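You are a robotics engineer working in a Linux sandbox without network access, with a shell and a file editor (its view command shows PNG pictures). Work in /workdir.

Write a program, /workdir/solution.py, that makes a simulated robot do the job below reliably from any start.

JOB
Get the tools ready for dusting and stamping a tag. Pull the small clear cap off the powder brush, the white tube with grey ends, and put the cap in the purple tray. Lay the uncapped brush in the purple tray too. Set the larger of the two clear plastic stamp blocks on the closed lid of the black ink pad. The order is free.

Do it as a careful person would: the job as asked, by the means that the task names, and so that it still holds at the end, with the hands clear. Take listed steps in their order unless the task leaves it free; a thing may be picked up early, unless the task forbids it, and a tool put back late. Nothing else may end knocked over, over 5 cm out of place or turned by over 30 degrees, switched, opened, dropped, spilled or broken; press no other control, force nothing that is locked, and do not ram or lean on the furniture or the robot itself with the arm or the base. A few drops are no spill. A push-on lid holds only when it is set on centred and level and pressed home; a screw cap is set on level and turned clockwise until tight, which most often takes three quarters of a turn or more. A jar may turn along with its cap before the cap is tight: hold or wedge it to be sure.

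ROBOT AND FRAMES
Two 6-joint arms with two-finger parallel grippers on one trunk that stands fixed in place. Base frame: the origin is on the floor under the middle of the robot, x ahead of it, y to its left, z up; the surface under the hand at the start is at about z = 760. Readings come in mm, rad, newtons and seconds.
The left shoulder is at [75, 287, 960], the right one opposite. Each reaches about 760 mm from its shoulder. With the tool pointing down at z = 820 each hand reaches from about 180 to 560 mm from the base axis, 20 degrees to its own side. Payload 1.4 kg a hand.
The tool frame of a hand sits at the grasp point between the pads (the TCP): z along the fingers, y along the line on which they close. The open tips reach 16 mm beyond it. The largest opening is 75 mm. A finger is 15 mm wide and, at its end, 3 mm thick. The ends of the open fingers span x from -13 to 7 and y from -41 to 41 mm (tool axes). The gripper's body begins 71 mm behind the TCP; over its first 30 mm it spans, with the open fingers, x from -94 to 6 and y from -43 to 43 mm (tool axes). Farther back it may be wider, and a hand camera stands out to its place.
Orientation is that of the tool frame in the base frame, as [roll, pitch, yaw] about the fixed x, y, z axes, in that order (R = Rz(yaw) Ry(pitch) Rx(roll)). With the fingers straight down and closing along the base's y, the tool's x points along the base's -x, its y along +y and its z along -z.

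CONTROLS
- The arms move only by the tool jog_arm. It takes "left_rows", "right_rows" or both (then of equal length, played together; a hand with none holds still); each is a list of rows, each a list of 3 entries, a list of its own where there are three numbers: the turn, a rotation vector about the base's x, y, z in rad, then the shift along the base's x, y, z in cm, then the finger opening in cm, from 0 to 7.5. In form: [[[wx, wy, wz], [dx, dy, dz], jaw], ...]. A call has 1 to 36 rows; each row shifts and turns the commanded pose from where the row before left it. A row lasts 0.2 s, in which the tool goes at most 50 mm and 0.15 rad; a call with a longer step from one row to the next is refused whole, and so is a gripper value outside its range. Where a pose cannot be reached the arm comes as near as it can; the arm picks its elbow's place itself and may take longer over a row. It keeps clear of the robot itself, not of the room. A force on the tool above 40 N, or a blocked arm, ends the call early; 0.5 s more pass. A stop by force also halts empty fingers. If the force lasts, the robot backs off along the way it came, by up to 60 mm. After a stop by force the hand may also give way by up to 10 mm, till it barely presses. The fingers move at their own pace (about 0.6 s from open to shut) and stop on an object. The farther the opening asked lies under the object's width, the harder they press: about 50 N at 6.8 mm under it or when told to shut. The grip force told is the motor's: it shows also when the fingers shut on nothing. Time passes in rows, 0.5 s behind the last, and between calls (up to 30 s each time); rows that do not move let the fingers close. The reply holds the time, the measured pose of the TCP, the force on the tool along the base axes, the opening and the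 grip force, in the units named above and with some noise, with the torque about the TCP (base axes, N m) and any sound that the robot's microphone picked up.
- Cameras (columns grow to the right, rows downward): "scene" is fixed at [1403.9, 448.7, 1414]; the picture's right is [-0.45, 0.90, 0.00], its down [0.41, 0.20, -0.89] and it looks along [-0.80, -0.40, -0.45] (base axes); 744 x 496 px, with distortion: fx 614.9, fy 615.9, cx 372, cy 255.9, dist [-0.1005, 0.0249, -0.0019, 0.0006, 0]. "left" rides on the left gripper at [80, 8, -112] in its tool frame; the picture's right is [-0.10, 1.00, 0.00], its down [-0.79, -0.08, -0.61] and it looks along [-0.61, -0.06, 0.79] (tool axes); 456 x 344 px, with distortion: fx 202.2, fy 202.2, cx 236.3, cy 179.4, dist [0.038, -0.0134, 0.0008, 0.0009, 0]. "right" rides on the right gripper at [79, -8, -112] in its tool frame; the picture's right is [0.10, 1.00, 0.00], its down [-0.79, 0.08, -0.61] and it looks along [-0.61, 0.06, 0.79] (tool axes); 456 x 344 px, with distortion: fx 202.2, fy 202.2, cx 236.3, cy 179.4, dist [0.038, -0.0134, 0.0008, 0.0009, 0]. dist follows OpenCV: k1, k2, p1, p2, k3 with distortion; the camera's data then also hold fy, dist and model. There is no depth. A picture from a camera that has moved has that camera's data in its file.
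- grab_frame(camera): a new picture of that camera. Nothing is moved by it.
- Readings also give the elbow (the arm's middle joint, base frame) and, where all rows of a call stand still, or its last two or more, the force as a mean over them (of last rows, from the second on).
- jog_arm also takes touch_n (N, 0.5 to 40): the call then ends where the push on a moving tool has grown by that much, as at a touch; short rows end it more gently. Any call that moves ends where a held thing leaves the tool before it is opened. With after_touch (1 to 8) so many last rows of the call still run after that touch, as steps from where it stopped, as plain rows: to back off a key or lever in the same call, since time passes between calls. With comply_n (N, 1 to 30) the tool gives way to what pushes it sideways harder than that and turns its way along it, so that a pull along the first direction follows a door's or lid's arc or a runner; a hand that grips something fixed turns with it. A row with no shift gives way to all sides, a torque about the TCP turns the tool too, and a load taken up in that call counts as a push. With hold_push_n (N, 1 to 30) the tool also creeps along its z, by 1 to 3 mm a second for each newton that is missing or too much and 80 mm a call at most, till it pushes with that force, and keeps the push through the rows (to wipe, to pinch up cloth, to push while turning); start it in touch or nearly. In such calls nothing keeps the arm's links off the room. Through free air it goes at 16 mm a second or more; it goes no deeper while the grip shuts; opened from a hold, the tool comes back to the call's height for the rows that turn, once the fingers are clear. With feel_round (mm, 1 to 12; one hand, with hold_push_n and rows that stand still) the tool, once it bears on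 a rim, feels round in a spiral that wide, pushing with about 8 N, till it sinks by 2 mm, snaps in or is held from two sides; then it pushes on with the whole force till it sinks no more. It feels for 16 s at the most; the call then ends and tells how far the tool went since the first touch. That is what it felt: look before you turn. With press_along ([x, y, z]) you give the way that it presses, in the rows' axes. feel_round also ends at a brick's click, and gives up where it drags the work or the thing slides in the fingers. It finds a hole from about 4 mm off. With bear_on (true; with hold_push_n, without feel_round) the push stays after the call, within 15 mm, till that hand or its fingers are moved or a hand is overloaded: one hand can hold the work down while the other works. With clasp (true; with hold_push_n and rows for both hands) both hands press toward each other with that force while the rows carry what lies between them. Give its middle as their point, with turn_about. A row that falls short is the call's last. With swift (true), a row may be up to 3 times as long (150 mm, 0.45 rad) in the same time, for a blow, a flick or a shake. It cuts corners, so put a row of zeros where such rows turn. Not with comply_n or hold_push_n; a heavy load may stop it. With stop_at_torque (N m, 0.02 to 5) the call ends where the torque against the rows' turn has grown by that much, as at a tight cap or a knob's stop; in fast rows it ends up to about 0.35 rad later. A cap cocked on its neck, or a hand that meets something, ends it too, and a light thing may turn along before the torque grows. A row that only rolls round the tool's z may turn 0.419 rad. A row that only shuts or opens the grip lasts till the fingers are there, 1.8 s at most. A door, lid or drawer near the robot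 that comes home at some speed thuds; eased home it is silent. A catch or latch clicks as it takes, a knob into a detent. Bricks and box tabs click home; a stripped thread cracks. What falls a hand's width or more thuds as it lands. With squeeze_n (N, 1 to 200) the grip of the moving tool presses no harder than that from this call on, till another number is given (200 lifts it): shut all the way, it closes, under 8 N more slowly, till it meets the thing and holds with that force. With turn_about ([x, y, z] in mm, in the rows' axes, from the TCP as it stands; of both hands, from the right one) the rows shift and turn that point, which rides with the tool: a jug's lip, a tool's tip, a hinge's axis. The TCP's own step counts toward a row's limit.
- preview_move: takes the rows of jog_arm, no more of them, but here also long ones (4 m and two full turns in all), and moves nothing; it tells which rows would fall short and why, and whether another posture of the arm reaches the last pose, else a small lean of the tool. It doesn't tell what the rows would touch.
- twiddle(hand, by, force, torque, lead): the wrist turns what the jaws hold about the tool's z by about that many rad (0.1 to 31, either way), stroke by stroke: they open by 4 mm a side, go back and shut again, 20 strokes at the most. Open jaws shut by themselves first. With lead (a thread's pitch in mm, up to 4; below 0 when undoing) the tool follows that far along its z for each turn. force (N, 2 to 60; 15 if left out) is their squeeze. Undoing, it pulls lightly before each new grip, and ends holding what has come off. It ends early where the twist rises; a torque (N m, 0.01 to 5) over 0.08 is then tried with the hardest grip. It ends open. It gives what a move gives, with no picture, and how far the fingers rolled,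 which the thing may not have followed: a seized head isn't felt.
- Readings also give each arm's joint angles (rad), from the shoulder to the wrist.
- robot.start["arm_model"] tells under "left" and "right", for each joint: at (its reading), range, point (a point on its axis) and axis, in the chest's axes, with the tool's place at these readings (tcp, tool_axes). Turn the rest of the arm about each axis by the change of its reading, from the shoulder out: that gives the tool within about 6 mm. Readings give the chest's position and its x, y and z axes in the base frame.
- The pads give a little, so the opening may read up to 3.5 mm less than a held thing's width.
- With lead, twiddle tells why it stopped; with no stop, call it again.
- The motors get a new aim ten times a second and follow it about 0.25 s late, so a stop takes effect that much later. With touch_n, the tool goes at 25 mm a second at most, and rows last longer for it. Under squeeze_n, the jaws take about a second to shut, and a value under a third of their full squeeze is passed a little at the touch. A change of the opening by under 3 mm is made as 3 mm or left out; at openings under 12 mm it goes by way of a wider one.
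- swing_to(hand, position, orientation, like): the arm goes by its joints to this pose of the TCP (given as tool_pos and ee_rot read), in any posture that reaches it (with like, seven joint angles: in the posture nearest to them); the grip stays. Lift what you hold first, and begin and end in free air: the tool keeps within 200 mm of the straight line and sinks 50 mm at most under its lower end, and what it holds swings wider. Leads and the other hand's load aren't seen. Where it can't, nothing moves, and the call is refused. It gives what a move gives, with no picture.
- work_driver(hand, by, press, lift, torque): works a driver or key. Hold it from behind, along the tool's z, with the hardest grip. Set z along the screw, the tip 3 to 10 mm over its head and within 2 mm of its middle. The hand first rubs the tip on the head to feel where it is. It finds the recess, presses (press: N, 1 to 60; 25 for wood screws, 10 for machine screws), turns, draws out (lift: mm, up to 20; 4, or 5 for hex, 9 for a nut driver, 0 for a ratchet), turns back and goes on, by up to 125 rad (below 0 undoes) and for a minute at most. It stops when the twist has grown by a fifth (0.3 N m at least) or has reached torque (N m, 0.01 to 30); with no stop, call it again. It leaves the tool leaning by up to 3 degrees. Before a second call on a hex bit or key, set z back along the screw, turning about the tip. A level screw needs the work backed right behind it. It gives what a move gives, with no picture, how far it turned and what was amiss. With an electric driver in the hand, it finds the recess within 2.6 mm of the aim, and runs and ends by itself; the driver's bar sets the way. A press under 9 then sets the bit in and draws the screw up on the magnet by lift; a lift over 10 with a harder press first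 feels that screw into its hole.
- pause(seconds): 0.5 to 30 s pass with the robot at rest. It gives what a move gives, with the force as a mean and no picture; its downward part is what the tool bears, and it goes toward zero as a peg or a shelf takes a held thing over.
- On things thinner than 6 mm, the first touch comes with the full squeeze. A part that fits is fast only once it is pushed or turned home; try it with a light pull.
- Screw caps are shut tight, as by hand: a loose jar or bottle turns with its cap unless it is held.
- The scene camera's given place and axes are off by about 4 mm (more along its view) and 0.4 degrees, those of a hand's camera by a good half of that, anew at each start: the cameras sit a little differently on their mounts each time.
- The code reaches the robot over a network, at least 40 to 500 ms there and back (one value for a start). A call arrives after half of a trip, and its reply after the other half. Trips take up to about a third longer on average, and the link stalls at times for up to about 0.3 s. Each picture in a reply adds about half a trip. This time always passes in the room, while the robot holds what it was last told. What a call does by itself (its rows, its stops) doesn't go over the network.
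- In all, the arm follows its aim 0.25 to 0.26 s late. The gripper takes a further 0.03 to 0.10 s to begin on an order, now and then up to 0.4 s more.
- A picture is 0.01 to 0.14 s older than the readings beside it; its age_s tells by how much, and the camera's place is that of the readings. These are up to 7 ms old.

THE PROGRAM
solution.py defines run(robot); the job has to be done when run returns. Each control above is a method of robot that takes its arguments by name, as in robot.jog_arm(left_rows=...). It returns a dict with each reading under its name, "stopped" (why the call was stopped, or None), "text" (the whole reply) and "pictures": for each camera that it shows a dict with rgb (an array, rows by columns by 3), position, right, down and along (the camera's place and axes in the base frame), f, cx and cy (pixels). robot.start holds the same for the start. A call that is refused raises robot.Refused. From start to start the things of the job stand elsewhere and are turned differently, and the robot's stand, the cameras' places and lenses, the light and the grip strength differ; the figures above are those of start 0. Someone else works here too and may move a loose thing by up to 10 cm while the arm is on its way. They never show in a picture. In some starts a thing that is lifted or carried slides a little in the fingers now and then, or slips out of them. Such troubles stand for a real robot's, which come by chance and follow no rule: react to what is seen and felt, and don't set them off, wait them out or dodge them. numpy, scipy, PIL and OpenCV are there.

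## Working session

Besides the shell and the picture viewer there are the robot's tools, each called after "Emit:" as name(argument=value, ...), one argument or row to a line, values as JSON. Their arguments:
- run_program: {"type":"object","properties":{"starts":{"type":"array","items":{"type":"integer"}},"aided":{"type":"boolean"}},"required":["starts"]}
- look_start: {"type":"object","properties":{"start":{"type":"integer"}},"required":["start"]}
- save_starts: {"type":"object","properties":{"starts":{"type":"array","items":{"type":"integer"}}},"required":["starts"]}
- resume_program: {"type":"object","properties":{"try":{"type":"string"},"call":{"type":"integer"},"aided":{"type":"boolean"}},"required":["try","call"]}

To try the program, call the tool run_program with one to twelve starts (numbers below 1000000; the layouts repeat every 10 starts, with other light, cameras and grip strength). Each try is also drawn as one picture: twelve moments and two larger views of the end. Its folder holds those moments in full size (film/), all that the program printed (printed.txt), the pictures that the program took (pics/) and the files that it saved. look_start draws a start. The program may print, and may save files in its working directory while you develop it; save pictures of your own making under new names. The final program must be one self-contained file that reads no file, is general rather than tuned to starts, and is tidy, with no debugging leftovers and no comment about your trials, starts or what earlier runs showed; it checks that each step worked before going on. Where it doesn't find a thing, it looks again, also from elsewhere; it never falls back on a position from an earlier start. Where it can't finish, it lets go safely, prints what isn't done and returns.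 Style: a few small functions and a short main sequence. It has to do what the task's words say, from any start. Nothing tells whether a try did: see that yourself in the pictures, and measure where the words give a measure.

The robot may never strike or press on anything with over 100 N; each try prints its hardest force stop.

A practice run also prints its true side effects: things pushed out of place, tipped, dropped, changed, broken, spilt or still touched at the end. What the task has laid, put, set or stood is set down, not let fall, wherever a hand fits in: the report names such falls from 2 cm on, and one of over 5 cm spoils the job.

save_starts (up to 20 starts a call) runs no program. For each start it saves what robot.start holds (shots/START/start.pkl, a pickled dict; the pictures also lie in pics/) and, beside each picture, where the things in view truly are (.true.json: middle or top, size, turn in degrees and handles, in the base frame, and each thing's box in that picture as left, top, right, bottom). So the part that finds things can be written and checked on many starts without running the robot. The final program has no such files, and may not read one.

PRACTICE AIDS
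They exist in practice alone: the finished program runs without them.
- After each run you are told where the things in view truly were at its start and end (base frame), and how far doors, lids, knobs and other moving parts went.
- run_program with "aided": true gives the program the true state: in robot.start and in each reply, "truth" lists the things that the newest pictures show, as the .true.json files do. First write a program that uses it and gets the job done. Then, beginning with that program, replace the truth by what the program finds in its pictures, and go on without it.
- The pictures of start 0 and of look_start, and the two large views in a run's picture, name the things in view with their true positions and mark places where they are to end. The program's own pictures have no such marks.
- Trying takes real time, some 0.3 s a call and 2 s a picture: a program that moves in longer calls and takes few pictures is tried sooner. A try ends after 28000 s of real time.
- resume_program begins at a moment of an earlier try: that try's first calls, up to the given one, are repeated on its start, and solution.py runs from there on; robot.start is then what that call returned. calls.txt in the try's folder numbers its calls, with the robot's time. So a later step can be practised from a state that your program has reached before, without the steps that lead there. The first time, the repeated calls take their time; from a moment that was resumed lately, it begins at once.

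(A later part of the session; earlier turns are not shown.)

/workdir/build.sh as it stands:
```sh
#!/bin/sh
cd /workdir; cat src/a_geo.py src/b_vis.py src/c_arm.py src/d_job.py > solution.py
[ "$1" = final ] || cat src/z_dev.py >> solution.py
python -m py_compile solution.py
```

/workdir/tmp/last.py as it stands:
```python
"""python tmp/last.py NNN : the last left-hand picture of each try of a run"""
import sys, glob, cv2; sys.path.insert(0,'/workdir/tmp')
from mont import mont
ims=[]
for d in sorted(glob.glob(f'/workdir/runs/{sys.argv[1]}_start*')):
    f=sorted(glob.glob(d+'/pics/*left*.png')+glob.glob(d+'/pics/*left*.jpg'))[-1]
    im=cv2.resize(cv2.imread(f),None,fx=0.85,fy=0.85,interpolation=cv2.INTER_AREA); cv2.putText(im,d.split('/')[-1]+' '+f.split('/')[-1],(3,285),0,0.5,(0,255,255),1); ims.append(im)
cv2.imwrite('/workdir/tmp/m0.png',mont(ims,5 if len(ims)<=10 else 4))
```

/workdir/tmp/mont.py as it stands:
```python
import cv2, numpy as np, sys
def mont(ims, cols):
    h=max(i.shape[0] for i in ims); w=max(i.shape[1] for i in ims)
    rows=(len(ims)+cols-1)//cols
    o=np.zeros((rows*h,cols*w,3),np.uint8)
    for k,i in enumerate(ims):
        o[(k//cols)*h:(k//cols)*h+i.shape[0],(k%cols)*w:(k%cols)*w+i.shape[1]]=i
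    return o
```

Emit:
run_program(
  starts=[120,121,122,123,124,125,126,127,128,129],
  aided=false,
)

```text
start 120: the program ran to its end; ended at 217 s after 156 calls; force stops 0; side effects: none; picture: runs/030_start120/film.png
truly, at the start (base frame, mm): anti-static powder brush middle [472.0, -137.0, 776.0], turned -143.0 degrees; powder tray top [607.0, 162.0, 763.0], turned 84.0 degrees; large clear stamp middle [394.0, -18.0, 766.0], turned 178.0 degrees; ink pad lid middle [290.0, -191.0, 772.0], turned -135.0 degrees; gel pen middle [162.0, -621.0, 764.0], turned -137.0 degrees; heat tool cord middle [399.0, -616.0, 768.0]; tweezer arm middle [489.0, -485.0, 768.0], turned to -0.0 degrees (shut 0.0, open 4.0); cross-lock tweezers middle [507.0, -493.0, 770.0], turned -51.0 degrees; gel pen middle [226.0, -704.0, 764.0], turned -128.0 degrees; heat tool middle [539.0, -397.0, 792.0], turned -35.0 degrees; watermark ink pad middle [290.0, -191.0, 767.0], turned -135.0 degrees; heat tool switch middle [531.0, -357.0, 792.0], turned to -0.0 degrees (shut 0.0, open -22.0); powder tray middle [607.0, 162.0, 770.0], turned 84.0 degrees; card strip middle [35.0, -672.0, 760.0], turned -132.0 degrees; card strip middle [81.0, -718.0, 760.0], turned -137.0 degrees; brush cap middle [494.0, -187.0, 774.0], turned -143.0 degrees
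truly, at the end (base frame, mm): anti-static powder brush middle [623.0, 166.0, 779.0], turned 29.0 degrees; powder tray top [604.0, 161.0, 763.0], turned 84.0 degrees; large clear stamp middle [291.0, -191.0, 784.0], turned 175.0 degrees; ink pad lid middle [290.0, -191.0, 772.0], turned -135.0 degrees; watermark ink pad middle [290.0, -191.0, 767.0], turned -135.0 degrees; heat tool switch middle [531.0, -357.0, 792.0], turned to -0.0 degrees (shut 0.0, open -22.0); heat tool middle [539.0, -397.0, 792.0], turned -35.0 degrees; tweezer arm middle [489.0, -485.0, 768.0], turned to -0.0 degrees (shut 0.0, open 4.0); cross-lock tweezers middle [507.0, -493.0, 770.0], turned -51.0 degrees; heat tool cord middle [399.0, -616.0, 768.0]; gel pen middle [162.0, -621.0, 764.0], turned -137.0 degrees; wire stand middle [593.0, -435.0, 773.0], turned to -0.0 degrees (shut 0.0, open 62.0); gel pen middle [226.0, -704.0, 764.0], turned -128.0 degrees; card strip middle [35.0, -672.0, 760.0], turned -132.0 degrees; card strip middle [81.0, -718.0, 760.0], turned -137.0 degrees; powder tray middle [604.0, 161.0, 770.0], turned 84.0 degrees
truly, parts that move: tweezer arm turns from 0 (shut) to 4 (open) degrees: -0 at the start, -0 to -0 on the way, -0 at the end; heat tool switch turns from 0 (shut) to -22 (open) degrees: -0 at the start, -0 to -0 on the way, -0 at the end; wire stand turns from 0 (shut) to 62 (open) degrees: -0 at the start, -0 to -0 on the way, -0 at the end; left powder box latch turns from 0 (shut) to 100 (open) degrees: -0 at the start, -0 to -0 on the way, -0 at the end; right powder box latch turns from 0 (shut) to 100 (open) degrees: -0 at the start, -0 to -0 on the way, -0 at the end

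start 121: the program ran to its end; ended at 233 s after 149 calls; force stops 0; side effects: none; picture: runs/030_start121/film.png
truly, at the start (base frame, mm): anti-static powder brush middle [542.0, -137.0, 776.0], turned -143.0 degrees; powder tray top [682.0, 103.0, 763.0], turned 21.0 degrees; large clear stamp middle [257.0, -128.0, 766.0], turned -96.0 degrees; ink pad lid middle [361.0, -191.0, 772.0], turned -135.0 degrees; watermark ink pad middle [361.0, -191.0, 767.0], turned -135.0 degrees; brush cap middle [565.0, -187.0, 774.0], turned -143.0 degrees; heat tool switch middle [602.0, -357.0, 792.0], turned to -0.0 degrees (shut 0.0, open -22.0); heat tool middle [610.0, -397.0, 792.0], turned -35.0 degrees; tweezer arm middle [560.0, -485.0, 768.0], turned to -0.0 degrees (shut 0.0, open 4.0); cross-lock tweezers middle [577.0, -493.0, 770.0], turned -51.0 degrees; wire stand middle [663.0, -435.0, 773.0], turned to -0.0 degrees (shut 0.0, open 62.0)
truly, at the end (base frame, mm): anti-static powder brush middle [688.0, 75.0, 779.0], turned -78.0 degrees; powder tray top [682.0, 103.0, 763.0], turned 21.0 degrees; large clear stamp middle [357.0, -193.0, 784.0], turned -100.0 degrees; ink pad lid middle [361.0, -191.0, 772.0], turned -135.0 degrees; watermark ink pad middle [361.0, -191.0, 767.0], turned -135.0 degrees; gel pen middle [233.0, -621.0, 764.0], turned -137.0 degrees; heat tool cord middle [470.0, -616.0, 768.0]; tweezer arm middle [560.0, -485.0, 768.0], turned to -0.0 degrees (shut 0.0, open 4.0); cross-lock tweezers middle [577.0, -493.0, 770.0], turned -51.0 degrees; heat tool middle [610.0, -397.0, 792.0], turned -35.0 degrees; heat tool switch middle [602.0, -357.0, 792.0], turned to -0.0 degrees (shut 0.0, open -22.0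); gel pen middle [296.0, -705.0, 764.0], turned -128.0 degrees; wire stand middle [663.0, -435.0, 773.0], turned to -0.0 degrees (shut 0.0, open 62.0)
truly, parts that move: heat tool switch turns from 0 (shut) to -22 (open) degrees: -0 at the start, -0 to -0 on the way, -0 at the end; tweezer arm turns from 0 (shut) to 4 (open) degrees: -0 at the start, -0 to -0 on the way, -0 at the end; wire stand turns from 0 (shut) to 62 (open) degrees: -0 at the start, -0 to -0 on the way, -0 at the end; right powder box latch turns from 0 (shut) to 100 (open) degrees: -0 at the start, -0 to -0 on the way, -0 at the end; left powder box latch turns from 0 (shut) to 100 (open) degrees: -0 at the start, -0 to -0 on the way, -0 at the end

start 122: the program ran to its end; ended at 234 s after 156 calls; force stops 0; side effects: none; picture: runs/030_start122/film.png
truly, at the start (base frame, mm): anti-static powder brush middle [542.0, -137.0, 776.0], turned -143.0 degrees; powder tray top [636.0, 232.0, 763.0], turned 42.0 degrees; large clear stamp middle [397.0, -76.0, 766.0], turned 100.0 degrees; ink pad lid middle [361.0, -191.0, 772.0], turned -135.0 degrees; gel pen middle [233.0, -621.0, 764.0], turned -137.0 degrees; gel pen middle [296.0, -705.0, 764.0], turned -128.0 degrees; heat tool cord middle [470.0, -616.0, 768.0]; card strip middle [106.0, -672.0, 760.0], turned -132.0 degrees; card strip middle [152.0, -718.0, 760.0], turned -137.0 degrees; watermark ink pad middle [361.0, -191.0, 767.0], turned -135.0 degrees; tweezer arm middle [560.0, -485.0, 768.0], turned to -0.0 degrees (shut 0.0, open 4.0); cross-lock tweezers middle [577.0, -493.0, 770.0], turned -51.0 degrees; heat tool middle [610.0, -397.0, 792.0], turned -35.0 degrees; heat tool switch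 middle [602.0, -357.0, 792.0], turned to -0.0 degrees (shut 0.0, open -22.0); punch lever middle [318.0, -855.0, 818.0], turned to -0.0 degrees (shut 0.0, open 18.0); circle punch middle [317.0, -855.0, 785.0], turned 135.0 degrees
truly, at the end (base frame, mm): anti-static powder brush middle [651.0, 217.0, 779.0], turned -77.0 degrees; powder tray top [637.0, 231.0, 763.0], turned 42.0 degrees; large clear stamp middle [359.0, -190.0, 784.0], turned 102.0 degrees; ink pad lid middle [361.0, -187.0, 772.0], turned -135.0 degrees; watermark ink pad middle [361.0, -187.0, 767.0], turned -135.0 degrees; gel pen middle [233.0, -621.0, 764.0], turned -137.0 degrees; tweezer arm middle [560.0, -485.0, 768.0], turned to -0.0 degrees (shut 0.0, open 4.0); heat tool cord middle [470.0, -616.0, 768.0]; cross-lock tweezers middle [577.0, -493.0, 770.0], turned -51.0 degrees; heat tool middle [610.0, -397.0, 792.0], turned -35.0 degrees; heat tool switch middle [602.0, -357.0, 792.0], turned to -0.0 degrees (shut 0.0, open -22.0); gel pen middle [296.0, -705.0, 764.0], turned -128.0 degrees; card strip middle [106.0, -672.0, 760.0], turned -132.0 degrees; brush cap middle [581.0, 213.0, 778.0], turned -39.0 degrees; card strip middle [152.0, -718.0, 760.0], turned -137.0 degrees; powder tray middle [637.0, 231.0, 770.0], turned 42.0 degrees
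truly, parts that move: tweezer arm turns from 0 (shut) to 4 (open) degrees: -0 at the start, -0 to -0 on the way, -0 at the end; heat tool switch turns from 0 (shut) to -22 (open) degrees: -0 at the start, -0 to -0 on the way, -0 at the end; punch lever turns from 0 (shut) to 18 (open) degrees: -0 at the start, -0 to -0 on the way, -0 at the end; right powder box latch turns from 0 (shut) to 100 (open) degrees: -0 at the start, -0 to -0 on the way, -0 at the end; left powder box latch turns from 0 (shut) to 100 (open) degrees: -0 at the start, -0 to -0 on the way, -0 at the end

start 123: the program ran to its end; ended at 297 s after 159 calls; force stops 0; side effects: none; picture: runs/030_start123/film.png
truly, at the start (base frame, mm): anti-static powder brush middle [472.0, -137.0, 776.0], turned -143.0 degrees; powder tray top [532.0, 168.0, 763.0], turned -21.0 degrees; large clear stamp middle [369.0, 47.0, 766.0], turned -142.0 degrees; ink pad lid middle [290.0, -191.0, 772.0], turned -135.0 degrees; gel pen middle [162.0, -621.0, 764.0], turned -137.0 degrees; heat tool cord middle [399.0, -616.0, 768.0]; tweezer arm middle [489.0, -485.0, 768.0], turned to -0.0 degrees (shut 0.0, open 4.0); powder tray middle [532.0, 168.0, 770.0], turned -21.0 degrees; cross-lock tweezers middle [507.0, -493.0, 770.0], turned -51.0 degrees; gel pen middle [226.0, -704.0, 764.0], turned -128.0 degrees; heat tool middle [539.0, -397.0, 792.0], turned -35.0 degrees; heat tool switch middle [531.0, -357.0, 792.0], turned to -0.0 degrees (shut 0.0, open -22.0); watermark ink pad middle [290.0, -191.0, 767.0], turned -135.0 degrees; card strip middle [35.0, -672.0, 760.0], turned -132.0 degrees; card strip middle [81.0, -718.0, 760.0], turned -137.0 degrees; wire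 stand middle [593.0, -435.0, 773.0], turned to -0.0 degrees (shut 0.0, open 62.0)
truly, at the end (base frame, mm): anti-static powder brush middle [537.0, 185.0, 779.0], turned 90.0 degrees; powder tray top [532.0, 168.0, 763.0], turned -21.0 degrees; large clear stamp middle [286.0, -193.0, 784.0], turned -127.0 degrees; ink pad lid middle [290.0, -191.0, 772.0], turned -135.0 degrees; watermark ink pad middle [290.0, -191.0, 767.0], turned -135.0 degrees; tweezer arm middle [489.0, -485.0, 768.0], turned to -0.0 degrees (shut 0.0, open 4.0); heat tool middle [539.0, -397.0, 792.0], turned -35.0 degrees; heat tool switch middle [531.0, -357.0, 792.0], turned to -0.0 degrees (shut 0.0, open -22.0); cross-lock tweezers middle [507.0, -493.0, 770.0], turned -51.0 degrees; gel pen middle [162.0, -621.0, 764.0], turned -137.0 degrees; heat tool cord middle [399.0, -616.0, 768.0]; brush cap middle [476.0, 162.0, 778.0], turned -80.0 degrees; wire stand middle [593.0, -435.0, 773.0], turned to -0.0 degrees (shut 0.0, open 62.0); gel pen middle [226.0, -704.0, 764.0], turned -128.0 degrees; powder tray middle [532.0, 168.0, 770.0], turned -21.0 degrees; card strip middle [35.0, -672.0, 760.0], turned -132.0 degrees
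truly, parts that move: tweezer arm turns from 0 (shut) to 4 (open) degrees: -0 at the start, -0 to -0 on the way, -0 at the end; heat tool switch turns from 0 (shut) to -22 (open) degrees: -0 at the start, -0 to -0 on the way, -0 at the end; wire stand turns from 0 (shut) to 62 (open) degrees: -0 at the start, -0 to -0 on the way, -0 at the end; left powder box latch turns from 0 (shut) to 100 (open) degrees: -0 at the start, -0 to -0 on the way, -0 at the end; right powder box latch turns from 0 (shut) to 100 (open) degrees: -0 at the start, -0 to -0 on the way, -0 at the end

start 124: the program ran to its end; ended at 233 s after 164 calls; force stops 0; side effects: none; picture: runs/030_start124/film.png
truly, at the start (base frame, mm): anti-static powder brush middle [542.0, -66.0, 776.0], turned -143.0 degrees; powder tray top [662.0, 228.0, 763.0], turned 59.0 degrees; large clear stamp middle [392.0, 82.0, 766.0], turned 131.0 degrees; ink pad lid middle [361.0, -120.0, 772.0], turned -135.0 degrees; watermark ink pad middle [361.0, -120.0, 767.0], turned -135.0 degrees; brush cap middle [565.0, -116.0, 774.0], turned -143.0 degrees; heat tool switch middle [602.0, -286.0, 792.0], turned to -0.0 degrees (shut 0.0, open -22.0); heat tool middle [610.0, -326.0, 792.0], turned -35.0 degrees; powder tray middle [662.0, 228.0, 770.0], turned 59.0 degrees; tweezer arm middle [560.0, -414.0, 768.0], turned to -0.0 degrees (shut 0.0, open 4.0); cross-lock tweezers middle [577.0, -422.0, 770.0], turned -51.0 degrees
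truly, at the end (base frame, mm): anti-static powder brush middle [688.0, 221.0, 779.0], turned -39.0 degrees; powder tray top [668.0, 231.0, 763.0], turned 59.0 degrees; large clear stamp middle [360.0, -122.0, 784.0], turned 130.0 degrees; ink pad lid middle [361.0, -120.0, 772.0], turned -135.0 degrees; gel pen middle [233.0, -550.0, 764.0], turned -137.0 degrees; heat tool cord middle [470.0, -545.0, 768.0]; watermark ink pad middle [361.0, -120.0, 767.0], turned -135.0 degrees; gel pen middle [296.0, -634.0, 764.0], turned -128.0 degrees; card strip middle [106.0, -601.0, 760.0], turned -132.0 degrees; tweezer arm middle [560.0, -414.0, 768.0], turned to -0.0 degrees (shut 0.0, open 4.0); cross-lock tweezers middle [577.0, -422.0, 770.0], turned -51.0 degrees; card strip middle [152.0, -647.0, 760.0], turned -137.0 degrees; heat tool middle [610.0, -326.0, 792.0], turned -35.0 degrees; heat tool switch middle [602.0, -286.0, 792.0], turned to -0.0 degrees (shut 0.0, open -22.0); brush cap middle [620.0, 200.0, 778.0], turned -14.0 degrees; wire stand middle [663.0, -364.0, 773.0], turned to -0.0 degrees (shut 0.0, open 62.0)
truly, parts that move: heat tool switch turns from 0 (shut) to -22 (open) degrees: -0 at the start, -0 to -0 on the way, -0 at the end; tweezer arm turns from 0 (shut) to 4 (open) degrees: -0 at the start, -0 to -0 on the way, -0 at the end; wire stand turns from 0 (shut) to 62 (open) degrees: -0 at the start, -0 to -0 on the way, -0 at the end; right powder box latch turns from 0 (shut) to 100 (open) degrees: -0 at the start, -0 to -0 on the way, -0 at the end; punch lever turns from 0 (shut) to 18 (open) degrees: -0 at the start, -0 to -0 on the way, -0 at the end; left powder box latch turns from 0 (shut) to 100 (open) degrees: -0 at the start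, -0 to -0 on the way, -0 at the end

start 125: the program ran to its end; ended at 223 s after 153 calls; force stops 0; side effects: none; picture: runs/030_start125/film.png
truly, at the start (base frame, mm): anti-static powder brush middle [472.0, -66.0, 776.0], turned -143.0 degrees; powder tray top [540.0, 130.0, 763.0], turned 162.0 degrees; large clear stamp middle [267.0, 26.0, 766.0], turned -31.0 degrees; ink pad lid middle [290.0, -120.0, 772.0], turned -135.0 degrees; gel pen middle [162.0, -550.0, 764.0], turned -137.0 degrees; heat tool cord middle [399.0, -545.0, 768.0]; gel pen middle [226.0, -634.0, 764.0], turned -128.0 degrees; watermark ink pad middle [290.0, -120.0, 767.0], turned -135.0 degrees; tweezer arm middle [489.0, -414.0, 768.0], turned to -0.0 degrees (shut 0.0, open 4.0); cross-lock tweezers middle [507.0, -422.0, 770.0], turned -51.0 degrees; card strip middle [81.0, -647.0, 760.0], turned -137.0 degrees; heat tool middle [539.0, -326.0, 792.0], turned -35.0 degrees; card strip middle [35.0, -601.0, 760.0], turned -132.0 degrees; powder tray middle [540.0, 130.0, 770.0], turned 162.0 degrees; punch lever middle [247.0, -785.0, 818.0], turned to -0.0 degrees (shut 0.0, open 18.0); heat tool switch middle [531.0, -286.0, 792.0], turned to -0.0 degrees (shut 0.0, open -22.0)
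truly, at the end (base frame, mm): anti-static powder brush middle [539.0, 145.0, 779.0], turned 95.0 degrees; powder tray top [540.0, 130.0, 763.0], turned 162.0 degrees; large clear stamp middle [286.0, -124.0, 784.0], turned -30.0 degrees; ink pad lid middle [290.0, -120.0, 772.0], turned -135.0 degrees; gel pen middle [162.0, -550.0, 764.0], turned -137.0 degrees; heat tool cord middle [399.0, -545.0, 768.0]; tweezer arm middle [489.0, -414.0, 768.0], turned to -0.0 degrees (shut 0.0, open 4.0); cross-lock tweezers middle [507.0, -422.0, 770.0], turned -51.0 degrees; heat tool middle [539.0, -326.0, 792.0], turned -35.0 degrees; watermark ink pad middle [290.0, -120.0, 767.0], turned -135.0 degrees; heat tool switch middle [531.0, -286.0, 792.0], turned to -0.0 degrees (shut 0.0, open -22.0); gel pen middle [226.0, -634.0, 764.0], turned -128.0 degrees; wire stand middle [593.0, -364.0, 773.0], turned to -0.0 degrees (shut 0.0, open 62.0); card strip middle [35.0, -601.0, 760.0], turned -132.0 degrees; card strip middle [81.0, -647.0, 760.0], turned -137.0 degrees; brush cap middle [482.0, 119.0, 778.0], turned -84.0 degrees
truly, parts that move: tweezer arm turns from 0 (shut) to 4 (open) degrees: -0 at the start, -0 to -0 on the way, -0 at the end; punch lever turns from 0 (shut) to 18 (open) degrees: -0 at the start, -0 to -0 on the way, -0 at the end; heat tool switch turns from 0 (shut) to -22 (open) degrees: -0 at the start, -0 to -0 on the way, -0 at the end; wire stand turns from 0 (shut) to 62 (open) degrees: -0 at the start, -0 to -0 on the way, -0 at the end; right powder box latch turns from 0 (shut) to 100 (open) degrees: -0 at the start, -0 to -0 on the way, -0 at the end; left powder box latch turns from 0 (shut) to 100 (open) degrees: -0 at the start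, -0 to -0 on the way, -0 at the end

start 126: the program ran to its end; ended at 275 s after 157 calls; force stops 0; side effects: none; picture: runs/030_start126/film.png
truly, at the start (base frame, mm): anti-static powder brush middle [507.0, -102.0, 776.0], turned -143.0 degrees; powder tray top [589.0, 244.0, 763.0], turned -159.0 degrees; large clear stamp middle [366.0, 47.0, 766.0], turned 91.0 degrees; ink pad lid middle [325.0, -155.0, 772.0], turned -135.0 degrees; gel pen middle [197.0, -585.0, 764.0], turned -137.0 degrees; heat tool cord middle [434.0, -581.0, 768.0]; gel pen middle [261.0, -669.0, 764.0], turned -128.0 degrees; tweezer arm middle [525.0, -450.0, 768.0], turned to -0.0 degrees (shut 0.0, open 4.0); cross-lock tweezers middle [542.0, -458.0, 770.0], turned -51.0 degrees; watermark ink pad middle [325.0, -155.0, 767.0], turned -135.0 degrees; card strip middle [71.0, -636.0, 760.0], turned -132.0 degrees; card strip middle [117.0, -682.0, 760.0], turned -137.0 degrees; heat tool middle [575.0, -362.0, 792.0], turned -35.0 degrees; heat tool switch middle [566.0, -321.0, 792.0], turned to -0.0 degrees (shut 0.0, open -22.0); powder tray middle [589.0, 244.0, 770.0], turned -159.0 degrees; punch lever middle [283.0, -820.0, 818.0], turned to -0.0 degrees (shut 0.0, open 18.0)
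truly, at the end (base frame, mm): anti-static powder brush middle [581.0, 253.0, 779.0], turned -78.0 degrees; powder tray top [587.0, 240.0, 763.0], turned -159.0 degrees; large clear stamp middle [328.0, -153.0, 784.0], turned 94.0 degrees; ink pad lid middle [325.0, -155.0, 772.0], turned -135.0 degrees; gel pen middle [197.0, -585.0, 764.0], turned -137.0 degrees; watermark ink pad middle [325.0, -155.0, 767.0], turned -135.0 degrees; heat tool cord middle [434.0, -581.0, 768.0]; tweezer arm middle [525.0, -450.0, 768.0], turned to -0.0 degrees (shut 0.0, open 4.0); cross-lock tweezers middle [542.0, -458.0, 770.0], turned -51.0 degrees; heat tool middle [575.0, -362.0, 792.0], turned -35.0 degrees; heat tool switch middle [566.0, -321.0, 792.0], turned to -0.0 degrees (shut 0.0, open -22.0); gel pen middle [261.0, -669.0, 764.0], turned -128.0 degrees; brush cap middle [550.0, 199.0, 778.0], turned -66.0 degrees; card strip middle [71.0, -636.0, 760.0], turned -132.0 degrees; card strip middle [117.0, -682.0, 760.0], turned -137.0 degrees; powder tray middle [587.0, 240.0, 770.0], turned -159.0 degrees
truly, parts that move: tweezer arm turns from 0 (shut) to 4 (open) degrees: -0 at the start, -0 to -0 on the way, -0 at the end; heat tool switch turns from 0 (shut) to -22 (open) degrees: -0 at the start, -0 to -0 on the way, -0 at the end; punch lever turns from 0 (shut) to 18 (open) degrees: -0 at the start, -0 to -0 on the way, -0 at the end; left powder box latch turns from 0 (shut) to 100 (open) degrees: -0 at the start, -0 to -0 on the way, -0 at the end; wire stand turns from 0 (shut) to 62 (open) degrees: -0 at the start, -0 to -0 on the way, -0 at the end; right powder box latch turns from 0 (shut) to 100 (open) degrees: -0 at the start, -0 to -0 on the way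, -0 at the end

start 127: the program ran to its end; ended at 225 s after 151 calls; force stops 0; side effects: none; picture: runs/030_start127/film.png
truly, at the start (base frame, mm): anti-static powder brush middle [507.0, -172.0, 776.0], turned -143.0 degrees; powder tray top [655.0, 92.0, 763.0], turned -116.0 degrees; large clear stamp middle [237.0, -139.0, 766.0], turned 121.0 degrees; ink pad lid middle [325.0, -226.0, 772.0], turned -135.0 degrees; watermark ink pad middle [325.0, -226.0, 767.0], turned -135.0 degrees; brush cap middle [529.0, -222.0, 774.0], turned -143.0 degrees; heat tool switch middle [566.0, -392.0, 792.0], turned to -0.0 degrees (shut 0.0, open -22.0); heat tool middle [575.0, -432.0, 792.0], turned -35.0 degrees; cross-lock tweezers middle [542.0, -528.0, 770.0], turned -51.0 degrees; tweezer arm middle [525.0, -520.0, 768.0], turned to -0.0 degrees (shut 0.0, open 4.0); wire stand middle [628.0, -470.0, 773.0], turned to -0.0 degrees (shut 0.0, open 62.0); powder tray middle [655.0, 92.0, 770.0], turned -116.0 degrees
truly, at the end (base frame, mm): anti-static powder brush middle [671.0, 80.0, 779.0], turned -175.0 degrees; powder tray top [659.0, 92.0, 763.0], turned -116.0 degrees; large clear stamp middle [323.0, -227.0, 784.0], turned 121.0 degrees; ink pad lid middle [325.0, -226.0, 772.0], turned -135.0 degrees; watermark ink pad middle [325.0, -226.0, 767.0], turned -135.0 degrees; heat tool switch middle [566.0, -392.0, 792.0], turned to -0.0 degrees (shut 0.0, open -22.0); heat tool middle [575.0, -432.0, 792.0], turned -35.0 degrees; tweezer arm middle [525.0, -520.0, 768.0], turned to -0.0 degrees (shut 0.0, open 4.0); gel pen middle [198.0, -656.0, 764.0], turned -137.0 degrees; cross-lock tweezers middle [542.0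, -528.0, 770.0], turned -51.0 degrees; heat tool cord middle [434.0, -651.0, 768.0]; wire stand middle [628.0, -470.0, 773.0], turned to -0.0 degrees (shut 0.0, open 62.0); gel pen middle [261.0, -740.0, 764.0], turned -128.0 degrees; card strip middle [71.0, -707.0, 760.0], turned -132.0 degrees; card strip middle [117.0, -753.0, 760.0], turned -137.0 degrees
truly, parts that move: heat tool switch turns from 0 (shut) to -22 (open) degrees: -0 at the start, -0 to -0 on the way, -0 at the end; tweezer arm turns from 0 (shut) to 4 (open) degrees: -0 at the start, -0 to -0 on the way, -0 at the end; wire stand turns from 0 (shut) to 62 (open) degrees: -0 at the start, -0 to -0 on the way, -0 at the end; right powder box latch turns from 0 (shut) to 100 (open) degrees: -0 at the start, -0 to -0 on the way, -0 at the end; left powder box latch turns from 0 (shut) to 100 (open) degrees: -0 at the start, -0 to -0 on the way, -0 at the end

start 128: the program ran to its end; ended at 234 s after 160 calls; force stops 0; side effects: none; picture: runs/030_start128/film.png
truly, at the start (base frame, mm): anti-static powder brush middle [507.0, -102.0, 776.0], turned -143.0 degrees; powder tray top [517.0, 173.0, 763.0], turned 125.0 degrees; large clear stamp middle [254.0, -90.0, 766.0], turned -107.0 degrees; ink pad lid middle [325.0, -155.0, 772.0], turned -135.0 degrees; watermark ink pad middle [325.0, -155.0, 767.0], turned -135.0 degrees; brush cap middle [529.0, -151.0, 774.0], turned -143.0 degrees; heat tool switch middle [566.0, -321.0, 792.0], turned to -0.0 degrees (shut 0.0, open -22.0); powder tray middle [517.0, 173.0, 770.0], turned 125.0 degrees; heat tool middle [575.0, -362.0, 792.0], turned -35.0 degrees; cross-lock tweezers middle [542.0, -458.0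, 770.0], turned -51.0 degrees; tweezer arm middle [525.0, -450.0, 768.0], turned to -0.0 degrees (shut 0.0, open 4.0)
truly, at the end (base frame, mm): anti-static powder brush middle [533.0, 181.0, 779.0], turned -136.0 degrees; powder tray top [517.0, 173.0, 763.0], turned 125.0 degrees; large clear stamp middle [325.0, -157.0, 784.0], turned -104.0 degrees; ink pad lid middle [325.0, -156.0, 772.0], turned -135.0 degrees; gel pen middle [197.0, -585.0, 764.0], turned -137.0 degrees; watermark ink pad middle [325.0, -156.0, 767.0], turned -135.0 degrees; heat tool cord middle [434.0, -581.0, 768.0]; brush cap middle [472.0, 197.0, 778.0], turned -88.0 degrees; tweezer arm middle [525.0, -450.0, 768.0], turned to -0.0 degrees (shut 0.0, open 4.0); cross-lock tweezers middle [542.0, -458.0, 770.0], turned -51.0 degrees; heat tool middle [575.0, -362.0, 792.0], turned -35.0 degrees; heat tool switch middle [566.0, -321.0, 792.0], turned to -0.0 degrees (shut 0.0, open -22.0); gel pen middle [261.0, -669.0, 764.0], turned -128.0 degrees; powder tray middle [517.0, 173.0, 770.0], turned 125.0 degrees
truly, parts that move: heat tool switch turns from 0 (shut) to -22 (open) degrees: -0 at the start, -0 to -0 on the way, -0 at the end; tweezer arm turns from 0 (shut) to 4 (open) degrees: -0 at the start, -0 to -0 on the way, -0 at the end; right powder box latch turns from 0 (shut) to 100 (open) degrees: -0 at the start, -0 to -0 on the way, -0 at the end; left powder box latch turns from 0 (shut) to 100 (open) degrees: -0 at the start, -0 to -0 on the way, -0 at the end; wire stand turns from 0 (shut) to 62 (open) degrees: -0 at the start, -0 to -0 on the way, -0 at the end

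start 129: the program ran to its end; ended at 244 s after 156 calls; force stops 0; side effects: none; picture: runs/030_start129/film.png
truly, at the start (base frame, mm): anti-static powder brush middle [472.0, -137.0, 776.0], turned -143.0 degrees; powder tray top [626.0, 128.0, 763.0], turned -145.0 degrees; large clear stamp middle [386.0, 28.0, 766.0], turned 72.0 degrees; ink pad lid middle [290.0, -191.0, 772.0], turned -135.0 degrees; watermark ink pad middle [290.0, -191.0, 767.0], turned -135.0 degrees; brush cap middle [494.0, -187.0, 774.0], turned -143.0 degrees; powder tray middle [626.0, 128.0, 770.0], turned -145.0 degrees; heat tool switch middle [531.0, -357.0, 792.0], turned to -0.0 degrees (shut 0.0, open -22.0); heat tool middle [539.0, -397.0, 792.0], turned -35.0 degrees
truly, at the end (base frame, mm): anti-static powder brush middle [631.0, 113.0, 779.0], turned 140.0 degrees; powder tray top [624.0, 129.0, 763.0], turned -144.0 degrees; large clear stamp middle [287.0, -191.0, 784.0], turned 71.0 degrees; ink pad lid middle [289.0, -191.0, 772.0], turned -135.0 degrees; watermark ink pad middle [289.0, -191.0, 767.0], turned -135.0 degrees; tweezer arm middle [489.0, -485.0, 768.0], turned to -0.0 degrees (shut 0.0, open 4.0); heat tool middle [539.0, -397.0, 792.0], turned -35.0 degrees; cross-lock tweezers middle [507.0, -493.0, 770.0], turned -51.0 degrees; heat tool switch middle [531.0, -357.0, 792.0], turned to -0.0 degrees (shut 0.0, open -22.0); gel pen middle [162.0, -621.0, 764.0], turned -137.0 degrees; heat tool cord middle [399.0, -616.0, 768.0]; wire stand middle [593.0, -435.0, 773.0], turned to -0.0 degrees (shut 0.0, open 62.0); gel pen middle [226.0, -705.0, 764.0], turned -128.0 degrees; card strip middle [35.0, -672.0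, 760.0], turned -132.0 degrees; card strip middle [81.0, -718.0, 760.0], turned -137.0 degrees; brush cap middle [571.0, 122.0, 778.0], turned -46.0 degrees
truly, parts that move: heat tool switch turns from 0 (shut) to -22 (open) degrees: -0 at the start, -0 to -0 on the way, -0 at the end; tweezer arm turns from 0 (shut) to 4 (open) degrees: -0 at the start, -0 to -0 on the way, -0 at the end; wire stand turns from 0 (shut) to 62 (open) degrees: -0 at the start, -0 to -0 on the way, -0 at the end; left powder box latch turns from 0 (shut) to 100 (open) degrees: -0 at the start, -0 to -0 on the way, -0 at the end; right powder box latch turns from 0 (shut) to 100 (open) degrees: -0 at the start, -0 to -0 on the way, -0 at the end
```

```bash
cd /workdir && python tmp/last.py 030 && python - <<'E'
import glob, cv2, sys, numpy as np; sys.path.insert(0,'/workdir/tmp')
from mont import mont
ims=[]
for d in sorted(glob.glob('/workdir/runs/030_start*')):
    im=cv2.imread(sorted(glob.glob(d+'/film/*.png'))[-1]); h,w=im.shape[:2]
    im=cv2.resize(im[int(h*.35):,int(w*.25):int(w*.95)],(480,298),interpolation=cv2.INTER_CUBIC); cv2.putText(im,d[-8:],(3,14),0,0.5,(0,255,255),1); ims.append(im)
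cv2.imwrite('/workdir/tmp/m1.png',mont(ims,4))
E
cat runs/030_start*/printed.txt | wc -c; md5sum solution.py runs/030_start129/solution.py
```

```text
0
d446ac228b75ddf9e61f0d9cc65fd30c  solution.py
d446ac228b75ddf9e61f0d9cc65fd30c  runs/030_start129/solution.py
```

View /workdir/tmp/m0.png

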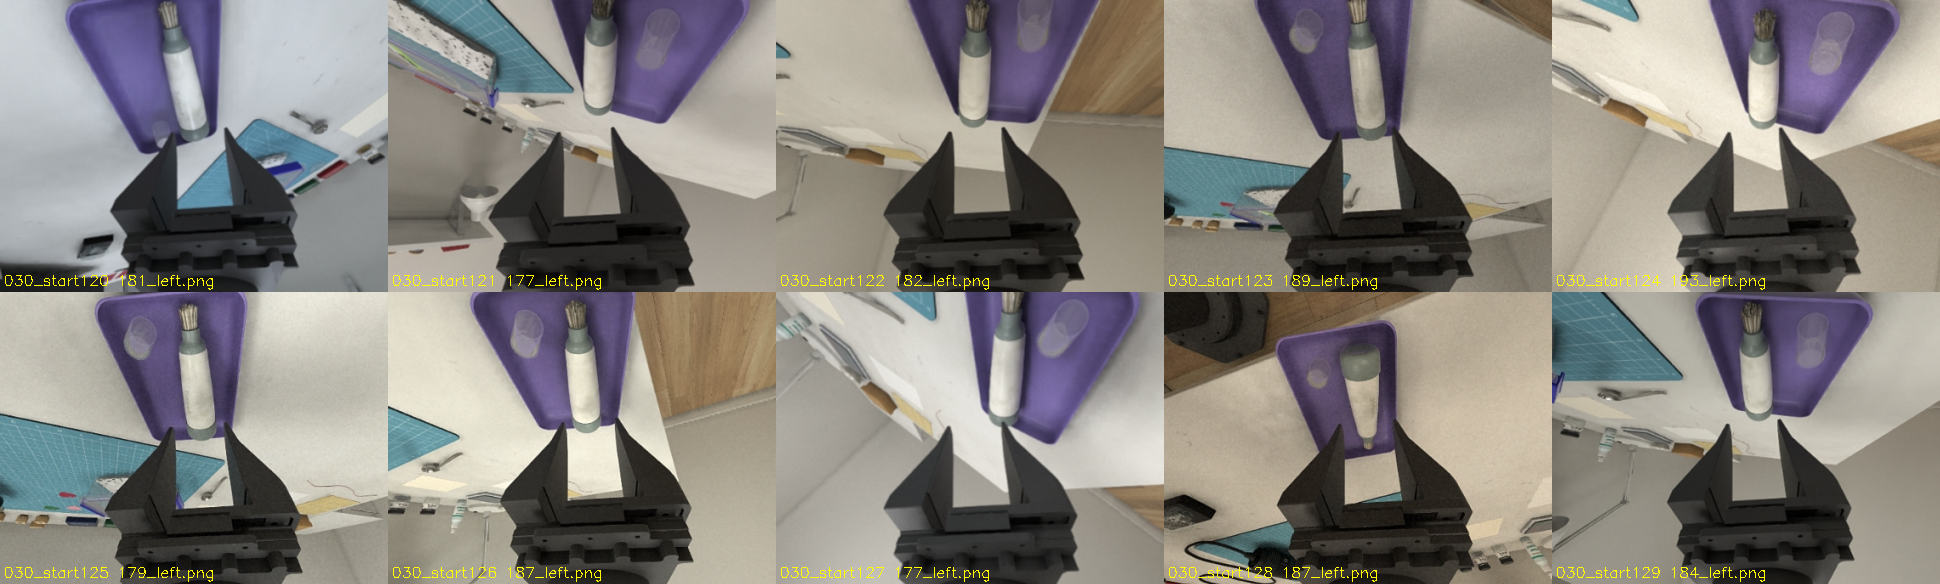

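View /workdir/tmp/m1.png

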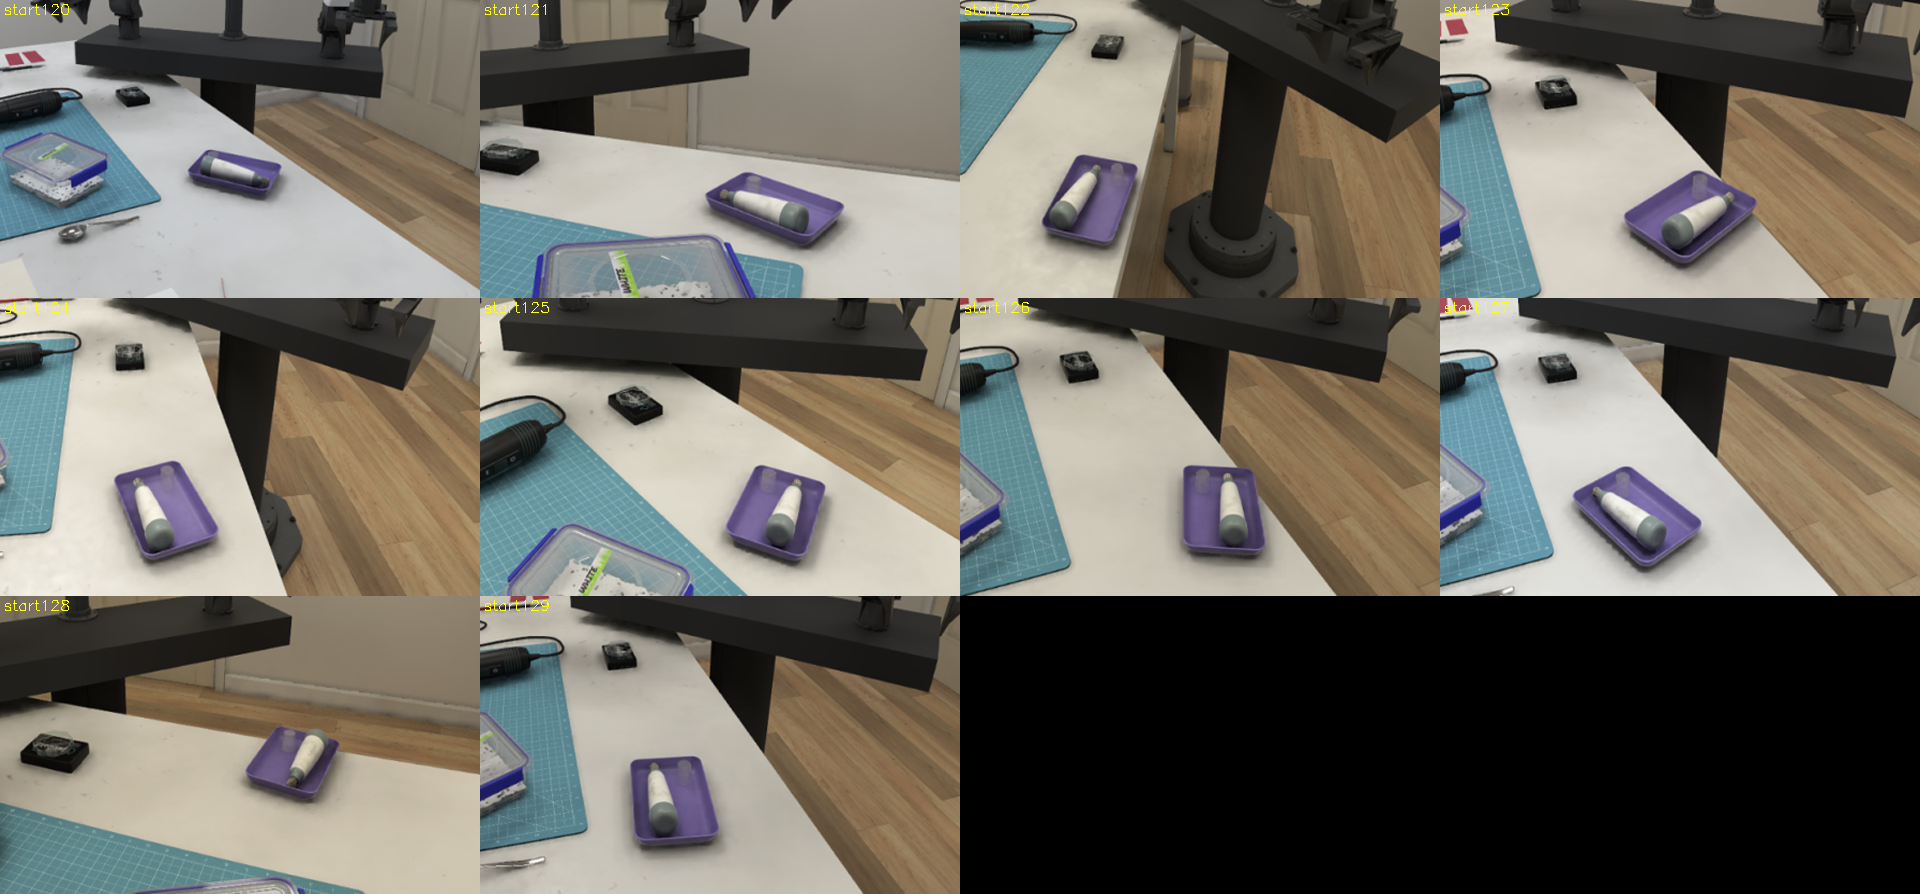

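```bash
cd /workdir && cp solution.py tmp/final_solution.py && cat tmp/z_fault.py && ./build.sh && cat tmp/z_fault.py >> solution.py
```

```text
_play, FAULT = Hand.play, {}
def _play2(self, poses, **options):
    if not FAULT:
        rng = np.random.default_rng(int(abs(self.robot.start["left_tool_pos"][0] * 10 + self.robot.start["right_tool_pos"][1] * 1000)) + SEED)
        for key, lo, hi, p in (("large stamp", "right"), 4, 14, .6), (("brush", "right"), 4, 45, .5), (("cap", "left"), 13, 40, .8), (("brush", "left"), 4, 24, .6):
            FAULT[key] = int(rng.integers(lo, hi)) if rng.random() < p else 10 ** 6
        note("FAULTS", FAULT)
    key = (self.load.name if self.load else None, self.side)
    if key in FAULT and not options:
        if FAULT[key] <= len(poses):
            _play(self, poses[:max(FAULT[key], 1)]); FAULT[key] = 10 ** 6
            for jaw in min(self.width / 10 + 2, 7.5), 0:
                self.read(self.robot.jog_arm(**{self.side + "_rows": [[[0, 0, 0], [0, 0, 0], jaw]] * 4}))
            note("INJECT", key, self.pose[:3, 3].round(), where())
            raise Setback("injected slip")
        FAULT[key] -= len(poses)
    _play(self, poses, **options)
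Hand.play = _play2
SEED = 0
```

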